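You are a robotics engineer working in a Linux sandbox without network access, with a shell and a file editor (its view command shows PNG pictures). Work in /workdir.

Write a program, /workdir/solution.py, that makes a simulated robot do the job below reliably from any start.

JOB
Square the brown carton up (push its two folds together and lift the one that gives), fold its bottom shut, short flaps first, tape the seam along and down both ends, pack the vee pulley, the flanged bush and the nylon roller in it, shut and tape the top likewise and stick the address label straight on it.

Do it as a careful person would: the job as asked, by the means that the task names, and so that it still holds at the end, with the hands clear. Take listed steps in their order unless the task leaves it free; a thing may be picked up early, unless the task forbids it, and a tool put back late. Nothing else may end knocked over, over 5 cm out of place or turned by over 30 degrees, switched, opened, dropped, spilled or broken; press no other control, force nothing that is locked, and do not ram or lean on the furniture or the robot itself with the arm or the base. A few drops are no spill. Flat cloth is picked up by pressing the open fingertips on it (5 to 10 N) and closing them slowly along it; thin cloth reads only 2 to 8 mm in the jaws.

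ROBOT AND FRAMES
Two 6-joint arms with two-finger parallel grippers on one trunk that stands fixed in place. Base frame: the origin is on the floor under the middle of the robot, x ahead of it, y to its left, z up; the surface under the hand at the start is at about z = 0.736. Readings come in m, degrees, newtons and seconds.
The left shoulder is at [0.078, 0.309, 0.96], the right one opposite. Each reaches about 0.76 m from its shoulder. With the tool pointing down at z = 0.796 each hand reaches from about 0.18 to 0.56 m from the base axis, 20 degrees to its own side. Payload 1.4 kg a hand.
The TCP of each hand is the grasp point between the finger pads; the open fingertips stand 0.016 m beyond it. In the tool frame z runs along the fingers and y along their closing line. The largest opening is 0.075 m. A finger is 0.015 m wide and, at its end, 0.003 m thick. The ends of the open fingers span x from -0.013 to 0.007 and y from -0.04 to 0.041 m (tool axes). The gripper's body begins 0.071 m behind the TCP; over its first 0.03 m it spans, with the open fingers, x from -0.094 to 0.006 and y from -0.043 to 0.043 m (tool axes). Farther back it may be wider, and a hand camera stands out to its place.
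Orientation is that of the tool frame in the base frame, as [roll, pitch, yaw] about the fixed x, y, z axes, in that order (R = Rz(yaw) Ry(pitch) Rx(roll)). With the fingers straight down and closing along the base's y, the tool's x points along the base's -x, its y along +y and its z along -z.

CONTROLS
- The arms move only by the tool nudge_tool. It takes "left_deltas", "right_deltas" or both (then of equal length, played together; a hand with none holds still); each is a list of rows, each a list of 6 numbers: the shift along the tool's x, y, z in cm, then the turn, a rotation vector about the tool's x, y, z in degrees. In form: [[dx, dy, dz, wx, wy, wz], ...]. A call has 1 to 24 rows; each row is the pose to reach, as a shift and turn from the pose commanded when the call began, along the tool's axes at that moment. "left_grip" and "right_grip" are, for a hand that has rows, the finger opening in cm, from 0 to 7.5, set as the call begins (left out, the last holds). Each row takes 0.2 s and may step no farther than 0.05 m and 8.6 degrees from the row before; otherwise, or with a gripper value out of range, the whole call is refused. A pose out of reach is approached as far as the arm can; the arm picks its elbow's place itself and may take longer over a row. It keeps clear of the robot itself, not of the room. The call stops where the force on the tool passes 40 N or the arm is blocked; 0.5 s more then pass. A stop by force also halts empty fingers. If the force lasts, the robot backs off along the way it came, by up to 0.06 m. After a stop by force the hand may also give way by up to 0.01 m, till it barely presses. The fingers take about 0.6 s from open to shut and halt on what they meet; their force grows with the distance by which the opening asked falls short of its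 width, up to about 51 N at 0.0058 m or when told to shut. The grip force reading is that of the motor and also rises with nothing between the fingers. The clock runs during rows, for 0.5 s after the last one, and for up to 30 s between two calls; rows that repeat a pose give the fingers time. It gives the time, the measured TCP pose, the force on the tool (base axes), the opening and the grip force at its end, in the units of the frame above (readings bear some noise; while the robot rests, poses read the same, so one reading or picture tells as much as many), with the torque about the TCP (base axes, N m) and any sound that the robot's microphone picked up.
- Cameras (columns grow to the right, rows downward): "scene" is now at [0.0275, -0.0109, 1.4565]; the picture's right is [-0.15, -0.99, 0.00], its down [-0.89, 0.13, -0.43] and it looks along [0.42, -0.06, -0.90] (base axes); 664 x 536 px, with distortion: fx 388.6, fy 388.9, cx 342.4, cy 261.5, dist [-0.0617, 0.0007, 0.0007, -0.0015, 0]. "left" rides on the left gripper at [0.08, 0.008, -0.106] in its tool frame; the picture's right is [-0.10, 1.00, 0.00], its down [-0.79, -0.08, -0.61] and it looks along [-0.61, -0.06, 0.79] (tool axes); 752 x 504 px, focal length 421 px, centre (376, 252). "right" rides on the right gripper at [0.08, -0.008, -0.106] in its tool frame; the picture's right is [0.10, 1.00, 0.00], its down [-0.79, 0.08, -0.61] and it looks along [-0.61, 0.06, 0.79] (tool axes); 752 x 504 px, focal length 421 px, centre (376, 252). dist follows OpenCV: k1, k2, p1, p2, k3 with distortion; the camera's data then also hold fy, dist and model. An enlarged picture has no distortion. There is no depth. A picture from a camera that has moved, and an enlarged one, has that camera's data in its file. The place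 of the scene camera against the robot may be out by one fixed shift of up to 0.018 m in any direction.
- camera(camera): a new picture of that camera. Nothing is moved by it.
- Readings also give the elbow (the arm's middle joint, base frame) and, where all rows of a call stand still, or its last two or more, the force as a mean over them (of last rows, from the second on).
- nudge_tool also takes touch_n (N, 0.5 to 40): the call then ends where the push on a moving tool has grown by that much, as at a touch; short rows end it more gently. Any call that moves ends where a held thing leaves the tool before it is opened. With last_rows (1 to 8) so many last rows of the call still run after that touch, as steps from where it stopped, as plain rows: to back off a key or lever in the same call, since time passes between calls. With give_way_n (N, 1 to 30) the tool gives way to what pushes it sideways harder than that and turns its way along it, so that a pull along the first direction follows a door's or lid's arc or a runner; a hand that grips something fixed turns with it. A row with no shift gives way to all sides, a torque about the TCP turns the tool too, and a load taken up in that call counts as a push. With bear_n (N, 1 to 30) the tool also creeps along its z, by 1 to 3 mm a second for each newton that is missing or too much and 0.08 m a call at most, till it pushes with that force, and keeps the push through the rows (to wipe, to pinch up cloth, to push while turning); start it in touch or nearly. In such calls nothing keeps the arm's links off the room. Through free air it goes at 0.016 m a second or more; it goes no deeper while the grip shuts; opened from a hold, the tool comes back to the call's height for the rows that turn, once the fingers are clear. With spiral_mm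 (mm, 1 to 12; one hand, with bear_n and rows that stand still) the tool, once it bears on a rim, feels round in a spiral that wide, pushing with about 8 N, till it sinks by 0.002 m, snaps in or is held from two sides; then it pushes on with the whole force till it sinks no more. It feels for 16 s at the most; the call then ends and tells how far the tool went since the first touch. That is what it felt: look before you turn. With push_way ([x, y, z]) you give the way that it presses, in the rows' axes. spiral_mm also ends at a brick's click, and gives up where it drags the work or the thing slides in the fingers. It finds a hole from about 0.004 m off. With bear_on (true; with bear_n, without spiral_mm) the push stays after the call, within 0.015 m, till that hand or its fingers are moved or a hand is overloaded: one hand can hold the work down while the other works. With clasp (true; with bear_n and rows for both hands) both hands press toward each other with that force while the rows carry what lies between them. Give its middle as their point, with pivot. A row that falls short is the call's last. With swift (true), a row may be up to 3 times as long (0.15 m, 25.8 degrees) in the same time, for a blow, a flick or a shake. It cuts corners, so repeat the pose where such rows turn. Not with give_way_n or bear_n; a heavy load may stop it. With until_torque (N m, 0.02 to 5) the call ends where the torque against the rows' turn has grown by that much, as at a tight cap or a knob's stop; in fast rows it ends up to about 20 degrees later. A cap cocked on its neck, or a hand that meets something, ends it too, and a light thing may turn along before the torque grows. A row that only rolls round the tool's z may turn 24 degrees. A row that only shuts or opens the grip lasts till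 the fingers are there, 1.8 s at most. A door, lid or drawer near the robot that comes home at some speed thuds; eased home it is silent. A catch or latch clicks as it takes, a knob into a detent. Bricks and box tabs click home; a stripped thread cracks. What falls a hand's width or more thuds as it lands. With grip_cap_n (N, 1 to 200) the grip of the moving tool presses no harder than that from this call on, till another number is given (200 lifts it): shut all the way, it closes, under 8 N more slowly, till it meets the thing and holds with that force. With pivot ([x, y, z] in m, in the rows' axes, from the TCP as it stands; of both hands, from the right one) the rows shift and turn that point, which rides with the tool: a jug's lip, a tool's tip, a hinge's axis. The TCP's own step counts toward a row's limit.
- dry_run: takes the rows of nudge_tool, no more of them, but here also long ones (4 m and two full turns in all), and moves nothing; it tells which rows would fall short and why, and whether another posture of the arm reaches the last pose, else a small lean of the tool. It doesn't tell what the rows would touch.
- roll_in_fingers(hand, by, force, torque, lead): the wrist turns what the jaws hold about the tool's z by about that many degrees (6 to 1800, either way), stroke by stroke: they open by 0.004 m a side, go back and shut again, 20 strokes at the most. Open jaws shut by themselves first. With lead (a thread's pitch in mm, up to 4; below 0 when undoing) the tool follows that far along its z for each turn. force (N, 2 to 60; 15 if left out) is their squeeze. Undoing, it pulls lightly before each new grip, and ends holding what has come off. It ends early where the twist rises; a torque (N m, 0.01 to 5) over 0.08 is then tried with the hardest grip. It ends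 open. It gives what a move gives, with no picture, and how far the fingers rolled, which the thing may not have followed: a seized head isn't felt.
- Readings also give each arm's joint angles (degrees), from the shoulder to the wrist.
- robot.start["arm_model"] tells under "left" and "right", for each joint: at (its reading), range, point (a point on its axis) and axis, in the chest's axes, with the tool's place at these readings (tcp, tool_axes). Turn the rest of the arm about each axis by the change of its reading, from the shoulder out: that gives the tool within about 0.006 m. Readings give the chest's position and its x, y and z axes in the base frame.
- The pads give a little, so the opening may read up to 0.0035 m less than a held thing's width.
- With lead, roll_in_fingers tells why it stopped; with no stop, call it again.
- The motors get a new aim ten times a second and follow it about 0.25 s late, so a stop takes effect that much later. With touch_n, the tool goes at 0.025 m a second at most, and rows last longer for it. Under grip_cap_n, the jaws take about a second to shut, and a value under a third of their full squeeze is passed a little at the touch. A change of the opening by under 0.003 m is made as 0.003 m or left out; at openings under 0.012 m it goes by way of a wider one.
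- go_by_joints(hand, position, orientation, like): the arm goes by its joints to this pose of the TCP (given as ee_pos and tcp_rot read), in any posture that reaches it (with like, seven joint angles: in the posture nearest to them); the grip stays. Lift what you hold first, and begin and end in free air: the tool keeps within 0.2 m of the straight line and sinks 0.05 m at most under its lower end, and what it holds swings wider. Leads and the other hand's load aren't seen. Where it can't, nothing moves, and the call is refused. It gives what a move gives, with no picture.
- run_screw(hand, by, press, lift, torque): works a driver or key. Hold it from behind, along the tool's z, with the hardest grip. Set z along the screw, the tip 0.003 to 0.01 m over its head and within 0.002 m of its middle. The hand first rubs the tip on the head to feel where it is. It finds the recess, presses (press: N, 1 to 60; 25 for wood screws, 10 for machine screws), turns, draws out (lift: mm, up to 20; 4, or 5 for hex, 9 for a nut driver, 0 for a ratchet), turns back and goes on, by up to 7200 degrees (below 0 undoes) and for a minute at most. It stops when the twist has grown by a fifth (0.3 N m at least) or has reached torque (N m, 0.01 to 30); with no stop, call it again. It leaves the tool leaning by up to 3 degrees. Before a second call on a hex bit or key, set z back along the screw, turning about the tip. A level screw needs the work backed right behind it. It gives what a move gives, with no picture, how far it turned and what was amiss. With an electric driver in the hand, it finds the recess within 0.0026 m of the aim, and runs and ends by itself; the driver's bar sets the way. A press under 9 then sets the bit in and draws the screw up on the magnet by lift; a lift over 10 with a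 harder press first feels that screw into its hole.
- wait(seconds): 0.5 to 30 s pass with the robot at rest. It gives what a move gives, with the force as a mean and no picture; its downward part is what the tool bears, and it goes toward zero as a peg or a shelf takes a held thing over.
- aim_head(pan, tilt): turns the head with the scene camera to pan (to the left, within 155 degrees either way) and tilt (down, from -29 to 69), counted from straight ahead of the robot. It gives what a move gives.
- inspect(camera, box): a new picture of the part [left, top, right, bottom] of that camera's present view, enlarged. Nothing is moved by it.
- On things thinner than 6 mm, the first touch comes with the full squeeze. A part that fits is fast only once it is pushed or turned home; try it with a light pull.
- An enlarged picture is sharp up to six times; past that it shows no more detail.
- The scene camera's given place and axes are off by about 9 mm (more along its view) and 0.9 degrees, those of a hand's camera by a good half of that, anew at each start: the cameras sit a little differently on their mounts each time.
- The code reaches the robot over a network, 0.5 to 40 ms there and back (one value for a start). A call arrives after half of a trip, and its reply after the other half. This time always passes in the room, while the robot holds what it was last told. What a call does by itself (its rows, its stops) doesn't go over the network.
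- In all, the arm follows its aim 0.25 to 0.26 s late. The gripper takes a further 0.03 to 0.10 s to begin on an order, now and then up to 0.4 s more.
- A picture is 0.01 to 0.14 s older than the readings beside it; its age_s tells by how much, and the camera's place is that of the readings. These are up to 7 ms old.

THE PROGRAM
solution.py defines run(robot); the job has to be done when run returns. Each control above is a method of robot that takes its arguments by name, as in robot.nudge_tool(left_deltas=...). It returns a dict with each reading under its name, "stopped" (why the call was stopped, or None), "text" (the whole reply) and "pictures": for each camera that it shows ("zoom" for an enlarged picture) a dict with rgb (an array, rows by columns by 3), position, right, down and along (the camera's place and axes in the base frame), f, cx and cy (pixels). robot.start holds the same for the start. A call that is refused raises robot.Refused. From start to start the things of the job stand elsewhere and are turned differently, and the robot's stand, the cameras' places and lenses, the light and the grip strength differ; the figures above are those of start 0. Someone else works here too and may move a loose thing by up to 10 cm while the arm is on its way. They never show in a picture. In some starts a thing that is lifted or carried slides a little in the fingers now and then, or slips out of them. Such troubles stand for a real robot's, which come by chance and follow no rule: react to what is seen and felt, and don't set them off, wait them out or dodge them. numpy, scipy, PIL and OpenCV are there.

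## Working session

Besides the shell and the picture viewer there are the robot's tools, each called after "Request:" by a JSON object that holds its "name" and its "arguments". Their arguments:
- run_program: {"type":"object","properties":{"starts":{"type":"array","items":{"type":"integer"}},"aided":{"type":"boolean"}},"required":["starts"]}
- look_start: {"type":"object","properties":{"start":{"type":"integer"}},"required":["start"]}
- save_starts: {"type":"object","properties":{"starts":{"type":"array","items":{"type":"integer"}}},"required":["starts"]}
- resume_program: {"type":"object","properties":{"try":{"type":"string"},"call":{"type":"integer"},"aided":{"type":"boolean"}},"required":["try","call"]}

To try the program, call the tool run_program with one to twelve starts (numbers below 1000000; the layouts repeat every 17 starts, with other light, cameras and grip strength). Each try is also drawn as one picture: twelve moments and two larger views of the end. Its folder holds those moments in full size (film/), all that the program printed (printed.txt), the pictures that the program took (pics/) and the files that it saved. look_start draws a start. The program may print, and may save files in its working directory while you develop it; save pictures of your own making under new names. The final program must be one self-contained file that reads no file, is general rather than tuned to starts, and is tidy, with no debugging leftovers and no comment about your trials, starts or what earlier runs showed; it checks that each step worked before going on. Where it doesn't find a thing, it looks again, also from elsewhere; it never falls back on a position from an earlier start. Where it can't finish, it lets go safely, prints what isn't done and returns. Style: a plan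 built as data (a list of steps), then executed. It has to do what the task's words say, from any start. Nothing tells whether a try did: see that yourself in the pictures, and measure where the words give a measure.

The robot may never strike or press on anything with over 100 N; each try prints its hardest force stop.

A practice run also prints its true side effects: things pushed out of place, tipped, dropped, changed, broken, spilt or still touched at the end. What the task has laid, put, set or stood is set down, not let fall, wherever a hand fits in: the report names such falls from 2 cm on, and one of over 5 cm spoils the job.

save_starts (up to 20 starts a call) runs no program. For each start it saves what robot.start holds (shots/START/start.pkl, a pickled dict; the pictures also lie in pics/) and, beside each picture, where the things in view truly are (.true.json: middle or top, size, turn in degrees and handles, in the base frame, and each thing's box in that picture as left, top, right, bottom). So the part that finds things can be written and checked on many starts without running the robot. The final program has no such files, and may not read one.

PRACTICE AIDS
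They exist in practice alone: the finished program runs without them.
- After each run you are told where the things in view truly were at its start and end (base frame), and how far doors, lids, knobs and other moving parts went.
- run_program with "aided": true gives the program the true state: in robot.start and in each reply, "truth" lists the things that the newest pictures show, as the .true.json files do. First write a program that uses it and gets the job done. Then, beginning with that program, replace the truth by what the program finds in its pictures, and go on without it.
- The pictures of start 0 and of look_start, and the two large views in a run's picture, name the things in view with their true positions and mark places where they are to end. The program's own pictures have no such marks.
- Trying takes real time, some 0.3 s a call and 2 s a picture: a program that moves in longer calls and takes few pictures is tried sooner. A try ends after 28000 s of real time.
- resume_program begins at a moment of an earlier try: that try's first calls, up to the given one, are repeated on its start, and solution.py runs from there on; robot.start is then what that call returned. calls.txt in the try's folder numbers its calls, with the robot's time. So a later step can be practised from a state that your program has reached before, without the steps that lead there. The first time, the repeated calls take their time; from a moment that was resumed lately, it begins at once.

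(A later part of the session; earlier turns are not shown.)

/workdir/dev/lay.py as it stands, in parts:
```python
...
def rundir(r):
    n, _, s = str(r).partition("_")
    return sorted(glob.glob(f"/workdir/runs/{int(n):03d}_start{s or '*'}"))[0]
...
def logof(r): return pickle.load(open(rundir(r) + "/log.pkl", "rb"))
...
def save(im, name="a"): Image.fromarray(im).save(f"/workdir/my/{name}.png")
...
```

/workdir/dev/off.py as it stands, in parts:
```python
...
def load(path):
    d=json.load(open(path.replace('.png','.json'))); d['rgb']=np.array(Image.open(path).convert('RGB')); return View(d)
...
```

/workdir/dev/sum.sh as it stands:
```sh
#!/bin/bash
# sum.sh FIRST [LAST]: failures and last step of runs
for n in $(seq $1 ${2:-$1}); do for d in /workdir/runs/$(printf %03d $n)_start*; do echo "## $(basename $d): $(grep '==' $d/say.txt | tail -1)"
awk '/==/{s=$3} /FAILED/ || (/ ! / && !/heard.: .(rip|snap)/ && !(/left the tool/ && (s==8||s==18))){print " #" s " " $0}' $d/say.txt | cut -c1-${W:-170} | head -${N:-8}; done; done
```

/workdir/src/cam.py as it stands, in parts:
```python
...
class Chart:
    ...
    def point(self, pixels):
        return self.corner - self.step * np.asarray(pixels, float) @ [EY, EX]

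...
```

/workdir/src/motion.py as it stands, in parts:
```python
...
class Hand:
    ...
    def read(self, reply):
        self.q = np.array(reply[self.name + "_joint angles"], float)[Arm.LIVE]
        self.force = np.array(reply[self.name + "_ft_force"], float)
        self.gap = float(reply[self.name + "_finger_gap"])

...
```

Request:
{"name": "run_program", "arguments": {"starts": [23,32,25,18,19,22,24,26], "aided": true}}

```text
start 23: the program ran to its end; ended at 1453 s after 732 calls; force stops 0; side effects: none; picture: runs/086_start23/film.png
truly, at the start (base frame, m): brown carton middle [0.444, -0.187, 0.735], turned -96.0 degrees; vee pulley middle [0.332, 0.139, 0.748], turned -128.0 degrees; brown carton inside top [0.403, -0.182, 0.812], turned -96.0 degrees; flanged bush middle [0.434, 0.184, 0.749], turned 146.0 degrees; nylon roller middle [0.451, 0.069, 0.75], turned -34.0 degrees; address label middle [0.555, 0.074, 0.809], turned -75.0 degrees; brown carton left bottom flap middle [0.366, -0.148, 0.742], turned to 0.0 degrees (shut 90.0, open 0.0); brown carton front bottom flap middle [0.359, -0.178, 0.735], turned to 0.0 degrees (shut 90.0, open 0.0); top nut middle [0.378, 0.557, 0.741], turned 94.0 degrees; die spring middle [0.485, 0.524, 0.759], turned -86.0 degrees; brown carton left wall middle [0.448, -0.157, 0.742], turned to 2.0 degrees (shut 90.0, open 0.0); brown carton back bottom flap middle [0.343, -0.327, 0.745], turned to 0.0 degrees (shut 90.0, open 0.0); brown carton back wall middle [0.429, -0.336, 0.745], turned to 178.0 degrees (shut 90.0, open 0.0); brown carton left top flap middle [0.53, -0.165, 0.742], turned to 0.0 degrees (shut 90.0, open 0.0); backing plate middle [0.468, 0.643, 0.744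], turned -89.0 degrees; brown carton front top flap middle [0.53, -0.196, 0.735], turned to 0.0 degrees (shut 90.0, open 0.0)
truly, at the end (base frame, m): brown carton middle [0.406, -0.066, 0.784], turned 137.0 degrees; address label middle [0.557, 0.076, 0.821], turned -75.0 degrees
truly, parts that move: brown carton left bottom flap turns from 90 (shut) to 0 (open) degrees: 0 at the start, -6.1 to 158.1 on the way, 89.7 at the end; brown carton front bottom flap turns from 90 (shut) to 0 (open) degrees: 0 at the start, 0 to 90.5 on the way, 90 at the end; brown carton left wall turns from 90 (shut) to 0 (open) degrees: 2 at the start, 2 to 135 on the way, 87.9 at the end; brown carton back bottom flap turns from 90 (shut) to 0 (open) degrees: 0 at the start, -19.1 to 90.5 on the way, 90 at the end; brown carton back wall turns from 90 (shut) to 0 (open) degrees: 178 at the start, 45 to 178 on the way, 92.1 at the end; brown carton left top flap turns from 90 (shut) to 0 (open) degrees: 0 at the start, -1.4 to 139.8 on the way, 89.9 at the end; brown carton front top flap turns from 90 (shut) to 0 (open) degrees: 0 at the start, -1.3 to 90.3 on the way, 90.2 at the end; brown carton back top flap turns from 90 (shut) to 0 (open) degrees: 0 at the start, 0 to 88.6 on the way, 88.6 at the end
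Could not stick the label on: the label is out of reach.

start 32: the program ran to its end; ended at 653 s after 349 calls; force stops 0; side effects: none; picture: runs/086_start32/film.png
truly, at the start (base frame, m): brown carton middle [0.494, -0.17, 0.745], turned -57.0 degrees; vee pulley middle [0.344, -0.015, 0.757], turned 47.0 degrees; brown carton inside top [0.459, -0.193, 0.822], turned -57.0 degrees; flanged bush middle [0.392, 0.083, 0.758], turned 37.0 degrees; nylon roller middle [0.347, 0.16, 0.759], turned 145.0 degrees; address label middle [0.556, 0.063, 0.818], turned -102.0 degrees; brown carton left bottom flap middle [0.409, -0.189, 0.752], turned to 0.0 degrees (shut 90.0, open 0.0); brown carton front bottom flap middle [0.422, -0.217, 0.745], turned to 0.0 degrees (shut 90.0, open 0.0); top nut middle [0.378, 0.483, 0.75], turned 93.0 degrees; brown carton left wall middle [0.478, -0.145, 0.752], turned to 2.0 degrees (shut 90.0, open 0.0); die spring middle [0.485, 0.448, 0.768], turned -87.0 degrees; brown carton back bottom flap middle [0.504, -0.343, 0.754], turned to 0.0 degrees (shut 90.0, open 0.0); strip guide middle [0.347, 0.637, 0.749], turned -81.0 degrees; backing plate middle [0.47, 0.567, 0.753], turned -90.0 degrees; brown carton left top flap middle [0.547, -0.1, 0.752], turned to 0.0 degrees (shut 90.0, open 0.0); brown carton front top flap middle [0.567, -0.123, 0.745], turned to 0.0 degrees (shut 90.0, open 0.0)
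truly, at the end (base frame, m): brown carton middle [0.357, -0.156, 0.867], turned -52.0 degrees; vee pulley middle [0.406, 0.279, 0.757], turned 93.0 degrees; flanged bush middle [0.506, 0.301, 0.758], turned 72.0 degrees; nylon roller middle [0.347, 0.16, 0.759], turned 145.0 degrees; address label middle [0.556, 0.063, 0.818], turned -102.0 degrees; red tape gun middle [0.466, -0.544, 0.772], turned 42.0 degrees; brown carton front bottom flap middle [0.377, -0.14, 0.943], turned to 42.7 degrees (shut 90.0, open 0.0); brown carton right bottom flap middle [0.463, -0.164, 0.908], turned to 94.6 degrees (shut 90.0, open 0.0)
truly, parts that move: brown carton left bottom flap turns from 90 (shut) to 0 (open) degrees: 0 at the start, -4.7 to 157.9 on the way, 95.1 at the end; brown carton front bottom flap turns from 90 (shut) to 0 (open) degrees: 0 at the start, -1.2 to 74.4 on the way, 42.7 at the end; brown carton left wall turns from 90 (shut) to 0 (open) degrees: 2 at the start, 2 to 135 on the way, 87.4 at the end; brown carton back bottom flap turns from 90 (shut) to 0 (open) degrees: 0 at the start, -20.2 to 2.5 on the way, -8 at the end; brown carton left top flap turns from 90 (shut) to 0 (open) degrees: 0 at the start, -0.6 to 0 on the way, -0.6 at the end; brown carton front top flap turns from 90 (shut) to 0 (open) degrees: 0 at the start, -0.2 to 3.5 on the way, -0.2 at the end; brown carton back top flap turns from 90 (shut) to 0 (open) degrees: 0 at the start, 0 to 3.2 on the way, 0.9 at the end; brown carton back wall turns from 90 (shut) to 0 (open) degrees: 178 at the start, 45 to 178 on the way, 92.6 at the end
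Could not fold the bottom's second long flap: the fingers missed the flap.

start 25: the program ran to its end; ended at 1411 s after 700 calls; force stops 0; side effects: none; picture: runs/086_start25/film.png
truly, at the start (base frame, m): brown carton middle [0.426, -0.151, 0.732], turned -70.0 degrees; vee pulley middle [0.6, -0.032, 0.745], turned -5.0 degrees; brown carton inside top [0.386, -0.165, 0.809], turned -70.0 degrees; flanged bush middle [0.339, 0.172, 0.746], turned -66.0 degrees; nylon roller middle [0.383, 0.05, 0.747], turned 35.0 degrees; address label middle [0.515, 0.106, 0.806], turned -89.0 degrees; brown carton left bottom flap middle [0.338, -0.151, 0.739], turned to 0.0 degrees (shut 90.0, open 0.0); brown carton front bottom flap middle [0.344, -0.181, 0.732], turned to 0.0 degrees (shut 90.0, open 0.0); brown carton left wall middle [0.415, -0.123, 0.739], turned to 2.0 degrees (shut 90.0, open 0.0); brown carton left top flap middle [0.493, -0.095, 0.739], turned to 0.0 degrees (shut 90.0, open 0.0); brown carton back bottom flap middle [0.395, -0.321, 0.742], turned to 0.0 degrees (shut 90.0, open 0.0); brown carton front top flap middle [0.507, -0.122, 0.732], turned to 0.0 degrees (shut 90.0, open 0.0); brown carton back wall middle [0.477, -0.292, 0.742], turned to 178.0 degrees (shut 90.0, open 0.0); label feeder middle [0.548, 0.106, 0.768], turned -89.0 degrees; brown carton back top flap middle [0.558, -0.263, 0.742], turned to 0.0 degrees (shut 90.0, open 0.0); red tape gun middle [0.439, -0.491, 0.76], turned 14.0 degrees
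truly, at the end (base frame, m): brown carton middle [0.37, -0.193, 0.781], turned 132.0 degrees; nylon roller middle [0.388, -0.105, 0.754], turned 67.0 degrees; address label middle [0.447, -0.117, 0.831], turned -138.0 degrees; top nut middle [0.38, 0.518, 0.738], turned 89.0 degrees; die spring middle [0.485, 0.476, 0.756], turned -91.0 degrees; red tape gun middle [0.436, -0.493, 0.76], turned 13.0 degrees; backing plate middle [0.476, 0.596, 0.741], turned -94.0 degrees; headed punch middle [0.576, 0.54, 0.768], turned -91.0 degrees; headed punch middle [0.576, 0.59, 0.768], turned -91.0 degrees; punch block middle [0.576, 0.565, 0.745], turned -91.0 degrees
truly, parts that move: brown carton left bottom flap turns from 90 (shut) to 0 (open) degrees: 0 at the start, -5.5 to 156.8 on the way, 89.7 at the end; brown carton front bottom flap turns from 90 (shut) to 0 (open) degrees: 0 at the start, -0.4 to 90.5 on the way, 90 at the end; brown carton left wall turns from 90 (shut) to 0 (open) degrees: 2 at the start, 2 to 135 on the way, 87.8 at the end; brown carton left top flap turns from 90 (shut) to 0 (open) degrees: 0 at the start, -0.6 to 139.8 on the way, 89.9 at the end; brown carton back bottom flap turns from 90 (shut) to 0 (open) degrees: 0 at the start, -25.1 to 90.5 on the way, 90 at the end; brown carton front top flap turns from 90 (shut) to 0 (open) degrees: 0 at the start, -1.3 to 90.3 on the way, 90.2 at the end; brown carton back wall turns from 90 (shut) to 0 (open) degrees: 178 at the start, 45 to 178 on the way, 92.2 at the end; brown carton back top flap turns from 90 (shut) to 0 (open) degrees: 0 at the start, -4.5 to 89.8 on the way, 89.8 at the end

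start 18: the program ran to its end; ended at 1372 s after 697 calls; force stops 0; side effects: none; picture: runs/086_start18/film.png
truly, at the start (base frame, m): brown carton middle [0.49, -0.159, 0.74], turned -65.0 degrees; vee pulley middle [0.414, 0.057, 0.752], turned 175.0 degrees; brown carton inside top [0.452, -0.177, 0.816], turned -65.0 degrees; flanged bush middle [0.535, 0.022, 0.753], turned -169.0 degrees; nylon roller middle [0.341, -0.032, 0.754], turned 177.0 degrees; address label middle [0.506, 0.164, 0.813], turned -95.0 degrees; brown carton left bottom flap middle [0.403, -0.167, 0.746], turned to 0.0 degrees (shut 90.0, open 0.0); top nut middle [0.449, 0.536, 0.745], turned 88.0 degrees; brown carton front bottom flap middle [0.412, -0.196, 0.74], turned to 0.0 degrees (shut 90.0, open 0.0); die spring middle [0.553, 0.493, 0.763], turned -92.0 degrees; brown carton back bottom flap middle [0.476, -0.331, 0.749], turned to 0.0 degrees (shut 90.0, open 0.0); brown carton left wall middle [0.477, -0.132, 0.746], turned to 2.0 degrees (shut 90.0, open 0.0); strip guide middle [0.428, 0.692, 0.743], turned -86.0 degrees; backing plate middle [0.546, 0.614, 0.748], turned -95.0 degrees; brown carton back wall middle [0.554, -0.295, 0.749], turned to 178.0 degrees (shut 90.0, open 0.0); brown carton left top flap middle [0.552, -0.097, 0.746], turned to 0.0 degrees (shut 90.0, open 0.0)
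truly, at the end (base frame, m): brown carton middle [0.39, -0.133, 0.788], turned 137.0 degrees; nylon roller middle [0.41, -0.051, 0.761], turned -176.0 degrees; address label middle [0.467, -0.051, 0.838], turned -134.0 degrees; top nut middle [0.449, 0.536, 0.745], turned 88.0 degrees; die spring middle [0.553, 0.493, 0.763], turned -92.0 degrees; red tape gun middle [0.5, -0.592, 0.767], turned -3.0 degrees; backing plate middle [0.546, 0.614, 0.748], turned -95.0 degrees; label feeder middle [0.539, 0.161, 0.775], turned -95.0 degrees
truly, parts that move: brown carton left bottom flap turns from 90 (shut) to 0 (open) degrees: 0 at the start, -5.3 to 158.8 on the way, 89.7 at the end; brown carton front bottom flap turns from 90 (shut) to 0 (open) degrees: 0 at the start, -0.3 to 90.8 on the way, 90 at the end; brown carton back bottom flap turns from 90 (shut) to 0 (open) degrees: 0 at the start, -16.6 to 90.6 on the way, 90 at the end; brown carton left wall turns from 90 (shut) to 0 (open) degrees: 2 at the start, 2 to 135 on the way, 89.1 at the end; brown carton back wall turns from 90 (shut) to 0 (open) degrees: 178 at the start, 45 to 178 on the way, 90.9 at the end; brown carton left top flap turns from 90 (shut) to 0 (open) degrees: 0 at the start, -1.5 to 139.8 on the way, 89.9 at the end; brown carton front top flap turns from 90 (shut) to 0 (open) degrees: 0 at the start, -2.3 to 90.4 on the way, 90.2 at the end; brown carton back top flap turns from 90 (shut) to 0 (open) degrees: 0 at the start, -0.6 to 89.9 on the way, 89.9 at the end

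start 19: the program ran to its end; ended at 1375 s after 686 calls; force stops 0; side effects: none; picture: runs/086_start19/film.png
truly, at the start (base frame, m): brown carton middle [0.432, -0.128, 0.747], turned -128.0 degrees; vee pulley middle [0.494, 0.066, 0.76], turned 146.0 degrees; brown carton inside top [0.399, -0.102, 0.824], turned -128.0 degrees; flanged bush middle [0.532, 0.156, 0.761], turned 103.0 degrees; nylon roller middle [0.389, 0.07, 0.762], turned -55.0 degrees; address label middle [0.642, 0.051, 0.821], turned -98.0 degrees; brown carton back wall middle [0.339, -0.245, 0.757], turned to 178.0 degrees (shut 90.0, open 0.0); brown carton back bottom flap middle [0.272, -0.192, 0.757], turned to 0.0 degrees (shut 90.0, open 0.0); brown carton back top flap middle [0.407, -0.299, 0.757], turned to 0.0 degrees (shut 90.0, open 0.0); brown carton front bottom flap middle [0.364, -0.074, 0.747], turned to 0.0 degrees (shut 90.0, open 0.0); brown carton left wall middle [0.451, -0.104, 0.754], turned to 2.0 degrees (shut 90.0, open 0.0); brown carton left bottom flap middle [0.386, -0.053, 0.754], turned to 0.0 degrees (shut 90.0, open 0.0); brown carton front top flap middle [0.5, -0.181, 0.747], turned to 0.0 degrees (shut 90.0, open 0.0); brown carton left top flap middle [0.516, -0.155, 0.754], turned to 0.0 degrees (shut 90.0, open 0.0); red tape gun middle [0.4, -0.515, 0.775], turned 11.0 degrees; label feeder middle [0.675, 0.046, 0.783], turned -98.0 degrees
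truly, at the end (base frame, m): brown carton middle [0.404, -0.176, 0.796], turned 137.0 degrees; vee pulley middle [0.504, -0.167, 0.767], turned 133.0 degrees; nylon roller middle [0.42, -0.089, 0.769], turned -113.0 degrees; address label middle [0.479, -0.094, 0.846], turned -133.0 degrees; red tape gun middle [0.402, -0.516, 0.775], turned 10.0 degrees; die spring middle [0.546, 0.507, 0.771], turned -96.0 degrees
truly, parts that move: brown carton back wall turns from 90 (shut) to 0 (open) degrees: 178 at the start, 45 to 178 on the way, 92 at the end; brown carton back bottom flap turns from 90 (shut) to 0 (open) degrees: 0 at the start, -19.8 to 90.5 on the way, 90 at the end; brown carton back top flap turns from 90 (shut) to 0 (open) degrees: 0 at the start, -0.5 to 89.6 on the way, 89.6 at the end; brown carton front bottom flap turns from 90 (shut) to 0 (open) degrees: 0 at the start, -0.4 to 90.6 on the way, 90 at the end; brown carton left wall turns from 90 (shut) to 0 (open) degrees: 2 at the start, 2 to 135 on the way, 88 at the end; brown carton left bottom flap turns from 90 (shut) to 0 (open) degrees: 0 at the start, -7.1 to 157.2 on the way, 89.7 at the end; brown carton front top flap turns from 90 (shut) to 0 (open) degrees: 0 at the start, -0.7 to 90.3 on the way, 90.2 at the end; brown carton left top flap turns from 90 (shut) to 0 (open) degrees: 0 at the start, -1.2 to 139.8 on the way, 89.9 at the end

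start 22: the program ran to its end; ended at 200 s after 153 calls; force stops 0; side effects: none; picture: runs/086_start22/film.png
truly, at the start (base frame, m): brown carton middle [0.365, -0.149, 0.738], turned -80.0 degrees; vee pulley middle [0.61, -0.086, 0.75], turned -20.0 degrees; brown carton inside top [0.324, -0.156, 0.815], turned -80.0 degrees; flanged bush middle [0.465, 0.014, 0.751], turned 117.0 degrees; nylon roller middle [0.327, 0.071, 0.752], turned 84.0 degrees; address label middle [0.592, 0.102, 0.811], turned -99.0 degrees; brown carton back bottom flap middle [0.306, -0.311, 0.747], turned to 0.0 degrees (shut 90.0, open 0.0); brown carton back wall middle [0.391, -0.296, 0.747], turned to 178.0 degrees (shut 90.0, open 0.0); brown carton front bottom flap middle [0.28, -0.164, 0.738], turned to 0.0 degrees (shut 90.0, open 0.0); brown carton left bottom flap middle [0.279, -0.133, 0.745], turned to 0.0 degrees (shut 90.0, open 0.0); brown carton left wall middle [0.36, -0.119, 0.745], turned to 2.0 degrees (shut 90.0, open 0.0); brown carton left top flap middle [0.441, -0.105, 0.745], turned to 0.0 degrees (shut 90.0, open 0.0); brown carton back top flap middle [0.476, -0.281, 0.747], turned to 0.0 degrees (shut 90.0, open 0.0); brown carton front top flap middle [0.45, -0.133, 0.738], turned to 0.0 degrees (shut 90.0, open 0.0); label feeder middle [0.624, 0.097, 0.774], turned -99.0 degrees; red tape gun middle [0.542, -0.516, 0.765], turned 34.0 degrees
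truly, at the end (base frame, m): brown carton middle [0.365, -0.149, 0.738], turned -80.0 degrees; vee pulley middle [0.61, -0.086, 0.75], turned -20.0 degrees; brown carton inside top [0.324, -0.156, 0.815], turned -80.0 degrees; flanged bush middle [0.521, 0.084, 0.751], turned 120.0 degrees; address label middle [0.592, 0.102, 0.811], turned -99.0 degrees; brown carton back bottom flap middle [0.306, -0.311, 0.747], turned to 0.0 degrees (shut 90.0, open 0.0); brown carton back wall middle [0.391, -0.296, 0.747], turned to 178.0 degrees (shut 90.0, open 0.0); red tape gun middle [0.542, -0.516, 0.765], turned 34.0 degrees; brown carton back top flap middle [0.476, -0.281, 0.747], turned to 0.0 degrees (shut 90.0, open 0.0)
truly, parts that move: brown carton back bottom flap turns from 90 (shut) to 0 (open) degrees: 0 at the start, 0 to 0 on the way, 0 at the end; brown carton back wall turns from 90 (shut) to 0 (open) degrees: 178 at the start, 178 to 178 on the way, 178 at the end; brown carton front bottom flap turns from 90 (shut) to 0 (open) degrees: 0 at the start, 0 to 0 on the way, 0 at the end; brown carton left bottom flap turns from 90 (shut) to 0 (open) degrees: 0 at the start, 0 to 0 on the way, 0 at the end; brown carton left wall turns from 90 (shut) to 0 (open) degrees: 2 at the start, 2 to 2 on the way, 2 at the end; brown carton left top flap turns from 90 (shut) to 0 (open) degrees: 0 at the start, 0 to 0 on the way, 0 at the end; brown carton back top flap turns from 90 (shut) to 0 (open) degrees: 0 at the start, 0 to 0 on the way, 0 at the end; brown carton front top flap turns from 90 (shut) to 0 (open) degrees: 0 at the start, 0 to 0 on the way, 0 at the end
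Could not make room for the carton: the flanged bush is out of reach.

start 24: the program ran to its end; ended at 1314 s after 690 calls; force stops 0; side effects: none; picture: runs/086_start24/film.png
truly, at the start (base frame, m): brown carton middle [0.546, -0.172, 0.738], turned -127.0 degrees; vee pulley middle [0.346, 0.146, 0.75], turned -85.0 degrees; brown carton inside top [0.512, -0.147, 0.815], turned -127.0 degrees; flanged bush middle [0.533, 0.226, 0.751], turned 23.0 degrees; nylon roller middle [0.35, 0.004, 0.752], turned 23.0 degrees; address label middle [0.595, 0.102, 0.811], turned -92.0 degrees; brown carton back bottom flap middle [0.387, -0.241, 0.747], turned to 0.0 degrees (shut 90.0, open 0.0); top nut middle [0.434, 0.527, 0.743], turned 88.0 degrees; brown carton front bottom flap middle [0.477, -0.12, 0.738], turned to 0.0 degrees (shut 90.0, open 0.0); brown carton left bottom flap middle [0.498, -0.099, 0.745], turned to 0.0 degrees (shut 90.0, open 0.0); brown carton back wall middle [0.457, -0.292, 0.747], turned to 178.0 degrees (shut 90.0, open 0.0); die spring middle [0.538, 0.484, 0.761], turned -92.0 degrees; strip guide middle [0.414, 0.683, 0.742], turned -86.0 degrees; brown carton left wall middle [0.564, -0.148, 0.745], turned to 2.0 degrees (shut 90.0, open 0.0); backing plate middle [0.531, 0.604, 0.746], turned -95.0 degrees; brown carton back top flap middle [0.526, -0.344, 0.747], turned to 0.0 degrees (shut 90.0, open 0.0)
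truly, at the end (base frame, m): brown carton middle [0.396, -0.149, 0.786], turned 126.0 degrees; nylon roller middle [0.429, -0.071, 0.759], turned -39.0 degrees; address label middle [0.458, -0.056, 0.836], turned -132.0 degrees; top nut middle [0.434, 0.527, 0.743], turned 88.0 degrees; red tape gun middle [0.48, -0.564, 0.765], turned 8.0 degrees; backing plate middle [0.531, 0.604, 0.746], turned -95.0 degrees; headed punch middle [0.631, 0.596, 0.774], turned -92.0 degrees; punch block middle [0.63, 0.571, 0.75], turned -92.0 degrees
truly, parts that move: brown carton back bottom flap turns from 90 (shut) to 0 (open) degrees: 0 at the start, -17.9 to 90.5 on the way, 90 at the end; brown carton front bottom flap turns from 90 (shut) to 0 (open) degrees: 0 at the start, -0.4 to 90.6 on the way, 90 at the end; brown carton left bottom flap turns from 90 (shut) to 0 (open) degrees: 0 at the start, -5.2 to 156.8 on the way, 89.7 at the end; brown carton back wall turns from 90 (shut) to 0 (open) degrees: 178 at the start, 45 to 178 on the way, 92 at the end; brown carton left wall turns from 90 (shut) to 0 (open) degrees: 2 at the start, 2 to 135 on the way, 88 at the end; brown carton back top flap turns from 90 (shut) to 0 (open) degrees: 0 at the start, -1.8 to 90.3 on the way, 90.3 at the end; brown carton left top flap turns from 90 (shut) to 0 (open) degrees: 0 at the start, -1 to 142.8 on the way, 90 at the end; brown carton front top flap turns from 90 (shut) to 0 (open) degrees: 0 at the start, -1.8 to 90.3 on the way, 90.2 at the end
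Could not make sure that the label is straight: the label does not lie straight on the carton.

start 26: the program ran to its end; ended at 581 s after 303 calls; force stops 0; side effects: none; picture: runs/086_start26/film.png
truly, at the start (base frame, m): brown carton middle [0.456, -0.157, 0.749], turned -87.0 degrees; vee pulley middle [0.459, 0.02, 0.761], turned -88.0 degrees; brown carton inside top [0.414, -0.159, 0.825], turned -87.0 degrees; flanged bush middle [0.425, 0.202, 0.762], turned 24.0 degrees; nylon roller middle [0.511, 0.093, 0.763], turned -66.0 degrees; address label middle [0.669, 0.163, 0.822], turned -121.0 degrees; brown carton left bottom flap middle [0.372, -0.131, 0.755], turned to 0.0 degrees (shut 90.0, open 0.0); brown carton front bottom flap middle [0.37, -0.162, 0.749], turned to 0.0 degrees (shut 90.0, open 0.0); top nut middle [0.504, 0.527, 0.754], turned 89.0 degrees; brown carton left wall middle [0.454, -0.127, 0.755], turned to 2.0 degrees (shut 90.0, open 0.0); brown carton back bottom flap middle [0.378, -0.311, 0.758], turned to 0.0 degrees (shut 90.0, open 0.0); strip guide middle [0.482, 0.683, 0.752], turned -85.0 degrees; brown carton left top flap middle [0.536, -0.122, 0.755], turned to 0.0 degrees (shut 90.0, open 0.0); die spring middle [0.608, 0.485, 0.772], turned -91.0 degrees; brown carton back wall middle [0.465, -0.306, 0.758], turned to 178.0 degrees (shut 90.0, open 0.0); brown carton front top flap middle [0.542, -0.152, 0.749], turned to 0.0 degrees (shut 90.0, open 0.0)
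truly, at the end (base frame, m): brown carton middle [0.381, -0.103, 0.902], turned -31.0 degrees; vee pulley middle [0.407, 0.3, 0.761], turned -52.0 degrees; flanged bush middle [0.425, 0.202, 0.762], turned 24.0 degrees; nylon roller middle [0.507, 0.301, 0.763], turned -42.0 degrees; address label middle [0.669, 0.163, 0.822], turned -121.0 degrees; red tape gun middle [0.493, -0.46, 0.776], turned 53.0 degrees; brown carton front top flap middle [0.337, -0.176, 0.903], turned to -0.9 degrees (shut 90.0, open 0.0); brown carton right top flap middle [0.433, -0.23, 0.826], turned to -0.6 degrees (shut 90.0, open 0.0)
truly, parts that move: brown carton left bottom flap turns from 90 (shut) to 0 (open) degrees: 0 at the start, -4.7 to 160.2 on the way, 95.4 at the end; brown carton front bottom flap turns from 90 (shut) to 0 (open) degrees: 0 at the start, -23.1 to 5.5 on the way, -7.9 at the end; brown carton left wall turns from 90 (shut) to 0 (open) degrees: 2 at the start, 2 to 135 on the way, 87.8 at the end; brown carton back bottom flap turns from 90 (shut) to 0 (open) degrees: 0 at the start, -18.1 to 16.1 on the way, 1 at the end; brown carton left top flap turns from 90 (shut) to 0 (open) degrees: 0 at the start, -18.7 to 0 on the way, -18.7 at the end; brown carton back wall turns from 90 (shut) to 0 (open) degrees: 178 at the start, 45 to 178 on the way, 92.2 at the end; brown carton front top flap turns from 90 (shut) to 0 (open) degrees: 0 at the start, -1.4 to 4.9 on the way, -0.9 at the end; brown carton back top flap turns from 90 (shut) to 0 (open) degrees: 0 at the start, 0 to 18.6 on the way, 5.8 at the end
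Could not fold the bottom's first long flap: no free way for the arm.
```

```bash
cd /workdir && N=6 W=150 dev/sum.sh 86
```

```text
## 086_start18: 695 == 25 end t=1369
 #2 144 FAILED the fingers missed the flanged bush <- make_room put_aside pick
## 086_start19: 684 == 25 end t=1372
 #17 462 FAILED the fingers missed the nylon roller <- pack pick
## 086_start22: 95 == 2 make room for the carton t=136
 #2 123 FAILED the fingers missed the flanged bush <- make_room put_aside pick
 #2 135 FAILED the flanged bush is out of reach <- make_room put_aside first_that_works
 #2 142 FAILED the flanged bush is out of reach <- make_room put_aside first_that_works
 #2 149 FAILED the flanged bush is out of reach <- make_room put_aside first_that_works
## 086_start23: 682 == 23 stick the label on t=1390
 #23 692 FAILED the label is out of reach <- stick_label clear_feeder first_that_works
 #23 704 FAILED the label is out of reach <- stick_label clear_feeder first_that_works
 #23 716 FAILED the label is out of reach <- stick_label clear_feeder first_that_works
 #23 728 FAILED the label is out of reach <- stick_label clear_feeder first_that_works
## 086_start24: 658 == 24 make sure that the label is straight t=1289
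 #17 458 ! nudge_tool stopped=stopped in row 6 (left hand): the held thing left the tool; the commanded pose is now the  {}
 #17 461 FAILED an arm was stopped <- pack pick follow play
 #24 665 FAILED the label does not lie straight on the carton <- check_label
 #24 672 FAILED the label does not lie straight on the carton <- check_label
 #24 679 FAILED the label does not lie straight on the carton <- check_label
 #24 686 FAILED the label does not lie straight on the carton <- check_label
## 086_start25: 698 == 25 end t=1408
 #15 417 ! nudge_tool stopped=stopped in row 5 (left hand): the held thing left the tool; the commanded pose is now the  {}
 #15 420 FAILED an arm was stopped <- pack put approach travel follow play
## 086_start26: 244 == 9 fold the bottom's first long flap t=444
 #9 284 FAILED the long flap does not stay bent <- crease_long
 #9 289 FAILED no free way for the arm <- crease_long carton_ready clasp approach travel
 #9 294 FAILED no free way for the arm <- crease_long carton_ready clasp approach travel
 #9 299 FAILED no free way for the arm <- crease_long carton_ready clasp approach travel
## 086_start32: 275 == 10 fold the bottom's second long flap t=536
 #10 290 FAILED the fingers missed the flap <- crease_long check_pinch
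 #10 304 FAILED the fingers missed the flap <- crease_long check_pinch
 #10 326 FAILED the fingers missed the flap <- crease_long check_pinch
 #10 340 FAILED the fingers missed the flap <- crease_long check_pinch
```

```bash
cd /workdir && c(){ grep -v "nudge_tool stopped=None\|see gun" | sed 's/ nz=0//; s/  */ /g' | cut -c1-150; }; awk '/== 9 /,0' runs/086_start32/say.txt | c | grep -v "32 \[\|80 \[\|holding\|clasped\|down" | head -14; echo; awk '/== 9 /,0' runs/086_start26/say.txt | c | head -12
```

```text
247 == 9 fold the bottom's first long flap t=462
249 see carton a=0.84 s=0.88 [ 0.379 -0.123 0.87 ] az=-43 th=89 [ 0 85 2 85] err [-19 -1 3] 1.2 th -2 fl [ -1 -10 7 -10]
249 plan left in clasp_ways: miss 0 depth -52 off 22
257 see carton a=0.87 s=0.87 [ 0.39 -0.119 0.87 ] az=-58 th=85 [ 0 85 6 85] err [-19 -1 3] 2.1 th -3 fl [ -1 -10 11 -10]
261 pinched [ 0.401 -0.123 0.868] az=-61 th=88 [-1 95 -5 95] gaps 3 0 lag [ 1 -1 2] [0 0 3]
275 see carton a=0.91 s=0.91 [ 0.381 -0.124 0.87 ] az=-63 th=87 [42 85 14 85] err [-19 -1 3] 0.5 th -2 fl [ -1 -10 22 -10]
275 == 10 fold the bottom's second long flap t=536
277 see carton a=0.91 s=0.91 [ 0.381 -0.124 0.87 ] az=-63 th=88 [43 85 15 85] err [-19 0 3] 0.6 th -2 fl [ 0 -10 22 -10]
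285 see carton a=0.94 s=0.92 [ 0.394 -0.12 0.87 ] az=-44 th=86 [41 85 10 85] err [-18 -1 3] 0.9 th -2 fl [ -2 -10 18 -10]
289 pinched [ 0.415 -0.113 0.867] az=-48 th=87 [43 95 -8 95] gaps 0 0 lag [ 1 1 -1] [0 0 2]
289 at failure [ 0.415 -0.113 0.867] az=-48 th=87 [43 95 -8 95] gaps 0 0 lag [ 1 1 -1] [0 0 2]
290 FAILED the fingers missed the flap <- crease_long check_pinch
299 see carton a=0.93 s=0.92 [ 0.396 -0.115 0.87 ] az=-47 th=86 [41 85 12 85] err [-19 -1 3] 0.9 th -2 fl [ -2 -10 19 -10]
303 pinched [ 0.418 -0.109 0.867] az=-50 th=87 [43 95 -8 95] gaps 0 0 lag [2 1 5] [ 0 -1 0]

244 == 9 fold the bottom's first long flap t=444
246 see carton a=0.98 s=0.99 [ 0.453 -0.029 0.87 ] az=-40 th=86 [ 0 85 -3 85] err [-10 0 -1] 0.2 th -2 fl [ 0 47 -2 -12]
249 pinched [ 0.46 -0.032 0.871] az=-40 th=88 [ 0 38 -2 97] gaps 2 55 lag [1 0 1] [ 0 2 -2]
249 plan right in hold_shorts: miss 0 depth -84 off 28
252 holding [ 0.461 -0.033 0.871] az=-40 th=88 [ 0 38 -2 105] gaps 2 75 lag [1 0 1] [ 4 0 -2]
253 32 [ 0.481 -0.018 0.87 ] az=-43 nz=2 th=87 [ 6 38 -2 106] gaps 8 75 lag [-27 -8 -54] [ 1 -15 -3]
255 80 [ 0.393 -0.114 0.828] az=-39 nz=90 th=88 [-14 38 0 96] gaps 3 75 lag [-18 -11 -41] [ 3 -3 -3]
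264 see carton a=0.55 s=0.94 [ 0.338 -0.131 0.87 ] az=-33 th=94 [118 85 -74 85] err [-45 -26 45] -1.7 th 2 fl [112 86 -73 104]
268 see carton a=0.60 s=0.73 [ 0.325 -0.074 0.87 ] az=-118 th=101 [97 85 14 85] err [-58 30 45] -66.9 th 13 fl [105 47 13 -10]
274 see carton a=0.68 s=0.40 [ 0.398 -0.061 0.87 ] az=-31 th=110 [ 24 85 -21 85] err [15 43 45] -0.2 th 22 fl [ 32 47 -22 -10]
280 see carton a=0.74 s=0.74 [ 0.362 -0.106 0.87 ] az=-31 th=89 [ 13 85 -31 85] err [-21 -2 45] -0.0 th 1 fl [ 21 47 -32 -10]
283 at failure [ 0.384 -0.105 0.825] az=-31 nz=90 th=92 [ 6 -1 -1 -19] gaps 30 75 lag [-1 -1 1] [ 0 2 -2]
```

```bash
cd /workdir && python3 - <<'E'
exec(open("dev/lay.py").read())
S=pickle.load(open(rundir("86_26")+'/states.pkl','rb'))
for n,name,kw,x in logof("86_26"):
    if S[9][0]-11<n<=S[9][0]-2:
        T={t["name"]:t for t in x.get("truth",[])}
        print(n,name,len(kw.get("left_deltas",[])),kw.get("left_grip"),(x.get("stopped") or "")[:50],x.get("left_ee_pos"),x.get("left_finger_gap"),[[v for k,v in T[f].items() if "angle" in k or "turn" in k or k=="q"] for f in ("brown carton left bottom flap","brown carton right bottom flap") if f in T])
fs=[glob.glob(f"runs/086_start{s}/p{n:04d}*{e}")[0] for s,n,e in ((32,285,".png"),(32,285,"fit0.jpg"),(26,246,".png"))]
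W=Image.new("RGB",(3*450,363))
for i,f in enumerate(fs): W.paste(Image.open(f).resize((450,363),Image.LANCZOS).point(lambda v:255*(v/255)**0.75),(450*i,0))
W.save("my/a.png")
E
awk '/== 8 /,/== 9/' runs/086_start26/say.txt | grep "clamped" | cut -c1-150
```

```text
234 nudge_tool 24 None  [0.4136, 0.0471, 0.8854] 0.0252 [[], []]
235 nudge_tool 2 None  [0.4155, 0.0456, 0.8863] 0.0227 [[], []]
236 nudge_tool 0 None  [0.4156, 0.0456, 0.8863] 0.0227 [[], []]
237 wait 0 None  [0.4145, 0.0461, 0.8861] 0.0227 [[], []]
238 nudge_tool 1 5.5  [0.4141, 0.0459, 0.886] 0.0546 [[], []]
239 nudge_tool 11 None  [0.413, 0.0468, 1.0124] 0.0546 [[], []]
240 nudge_tool 24 None  [0.4435, 0.2245, 1.0533] 0.0546 [[], []]
241 nudge_tool 14 None  [0.3335, 0.4278, 1.0494] 0.0546 [[]]
242 wait 0 None  [0.3331, 0.4283, 1.0494] 0.0546 [[]]
230 clamped [ 0.47  -0.038  0.871] az=-38 nz=0 th=92 [  0   0   1 157] gaps 22 2 lag [ 1 -1 -4] [0 0 0]
236 clamped [ 0.474 -0.037  0.871] az=-39 nz=0 th=86 [  0  68  -3 160] gaps 23 23 lag [-5 -2 -2] [-23 -17 -56]
```

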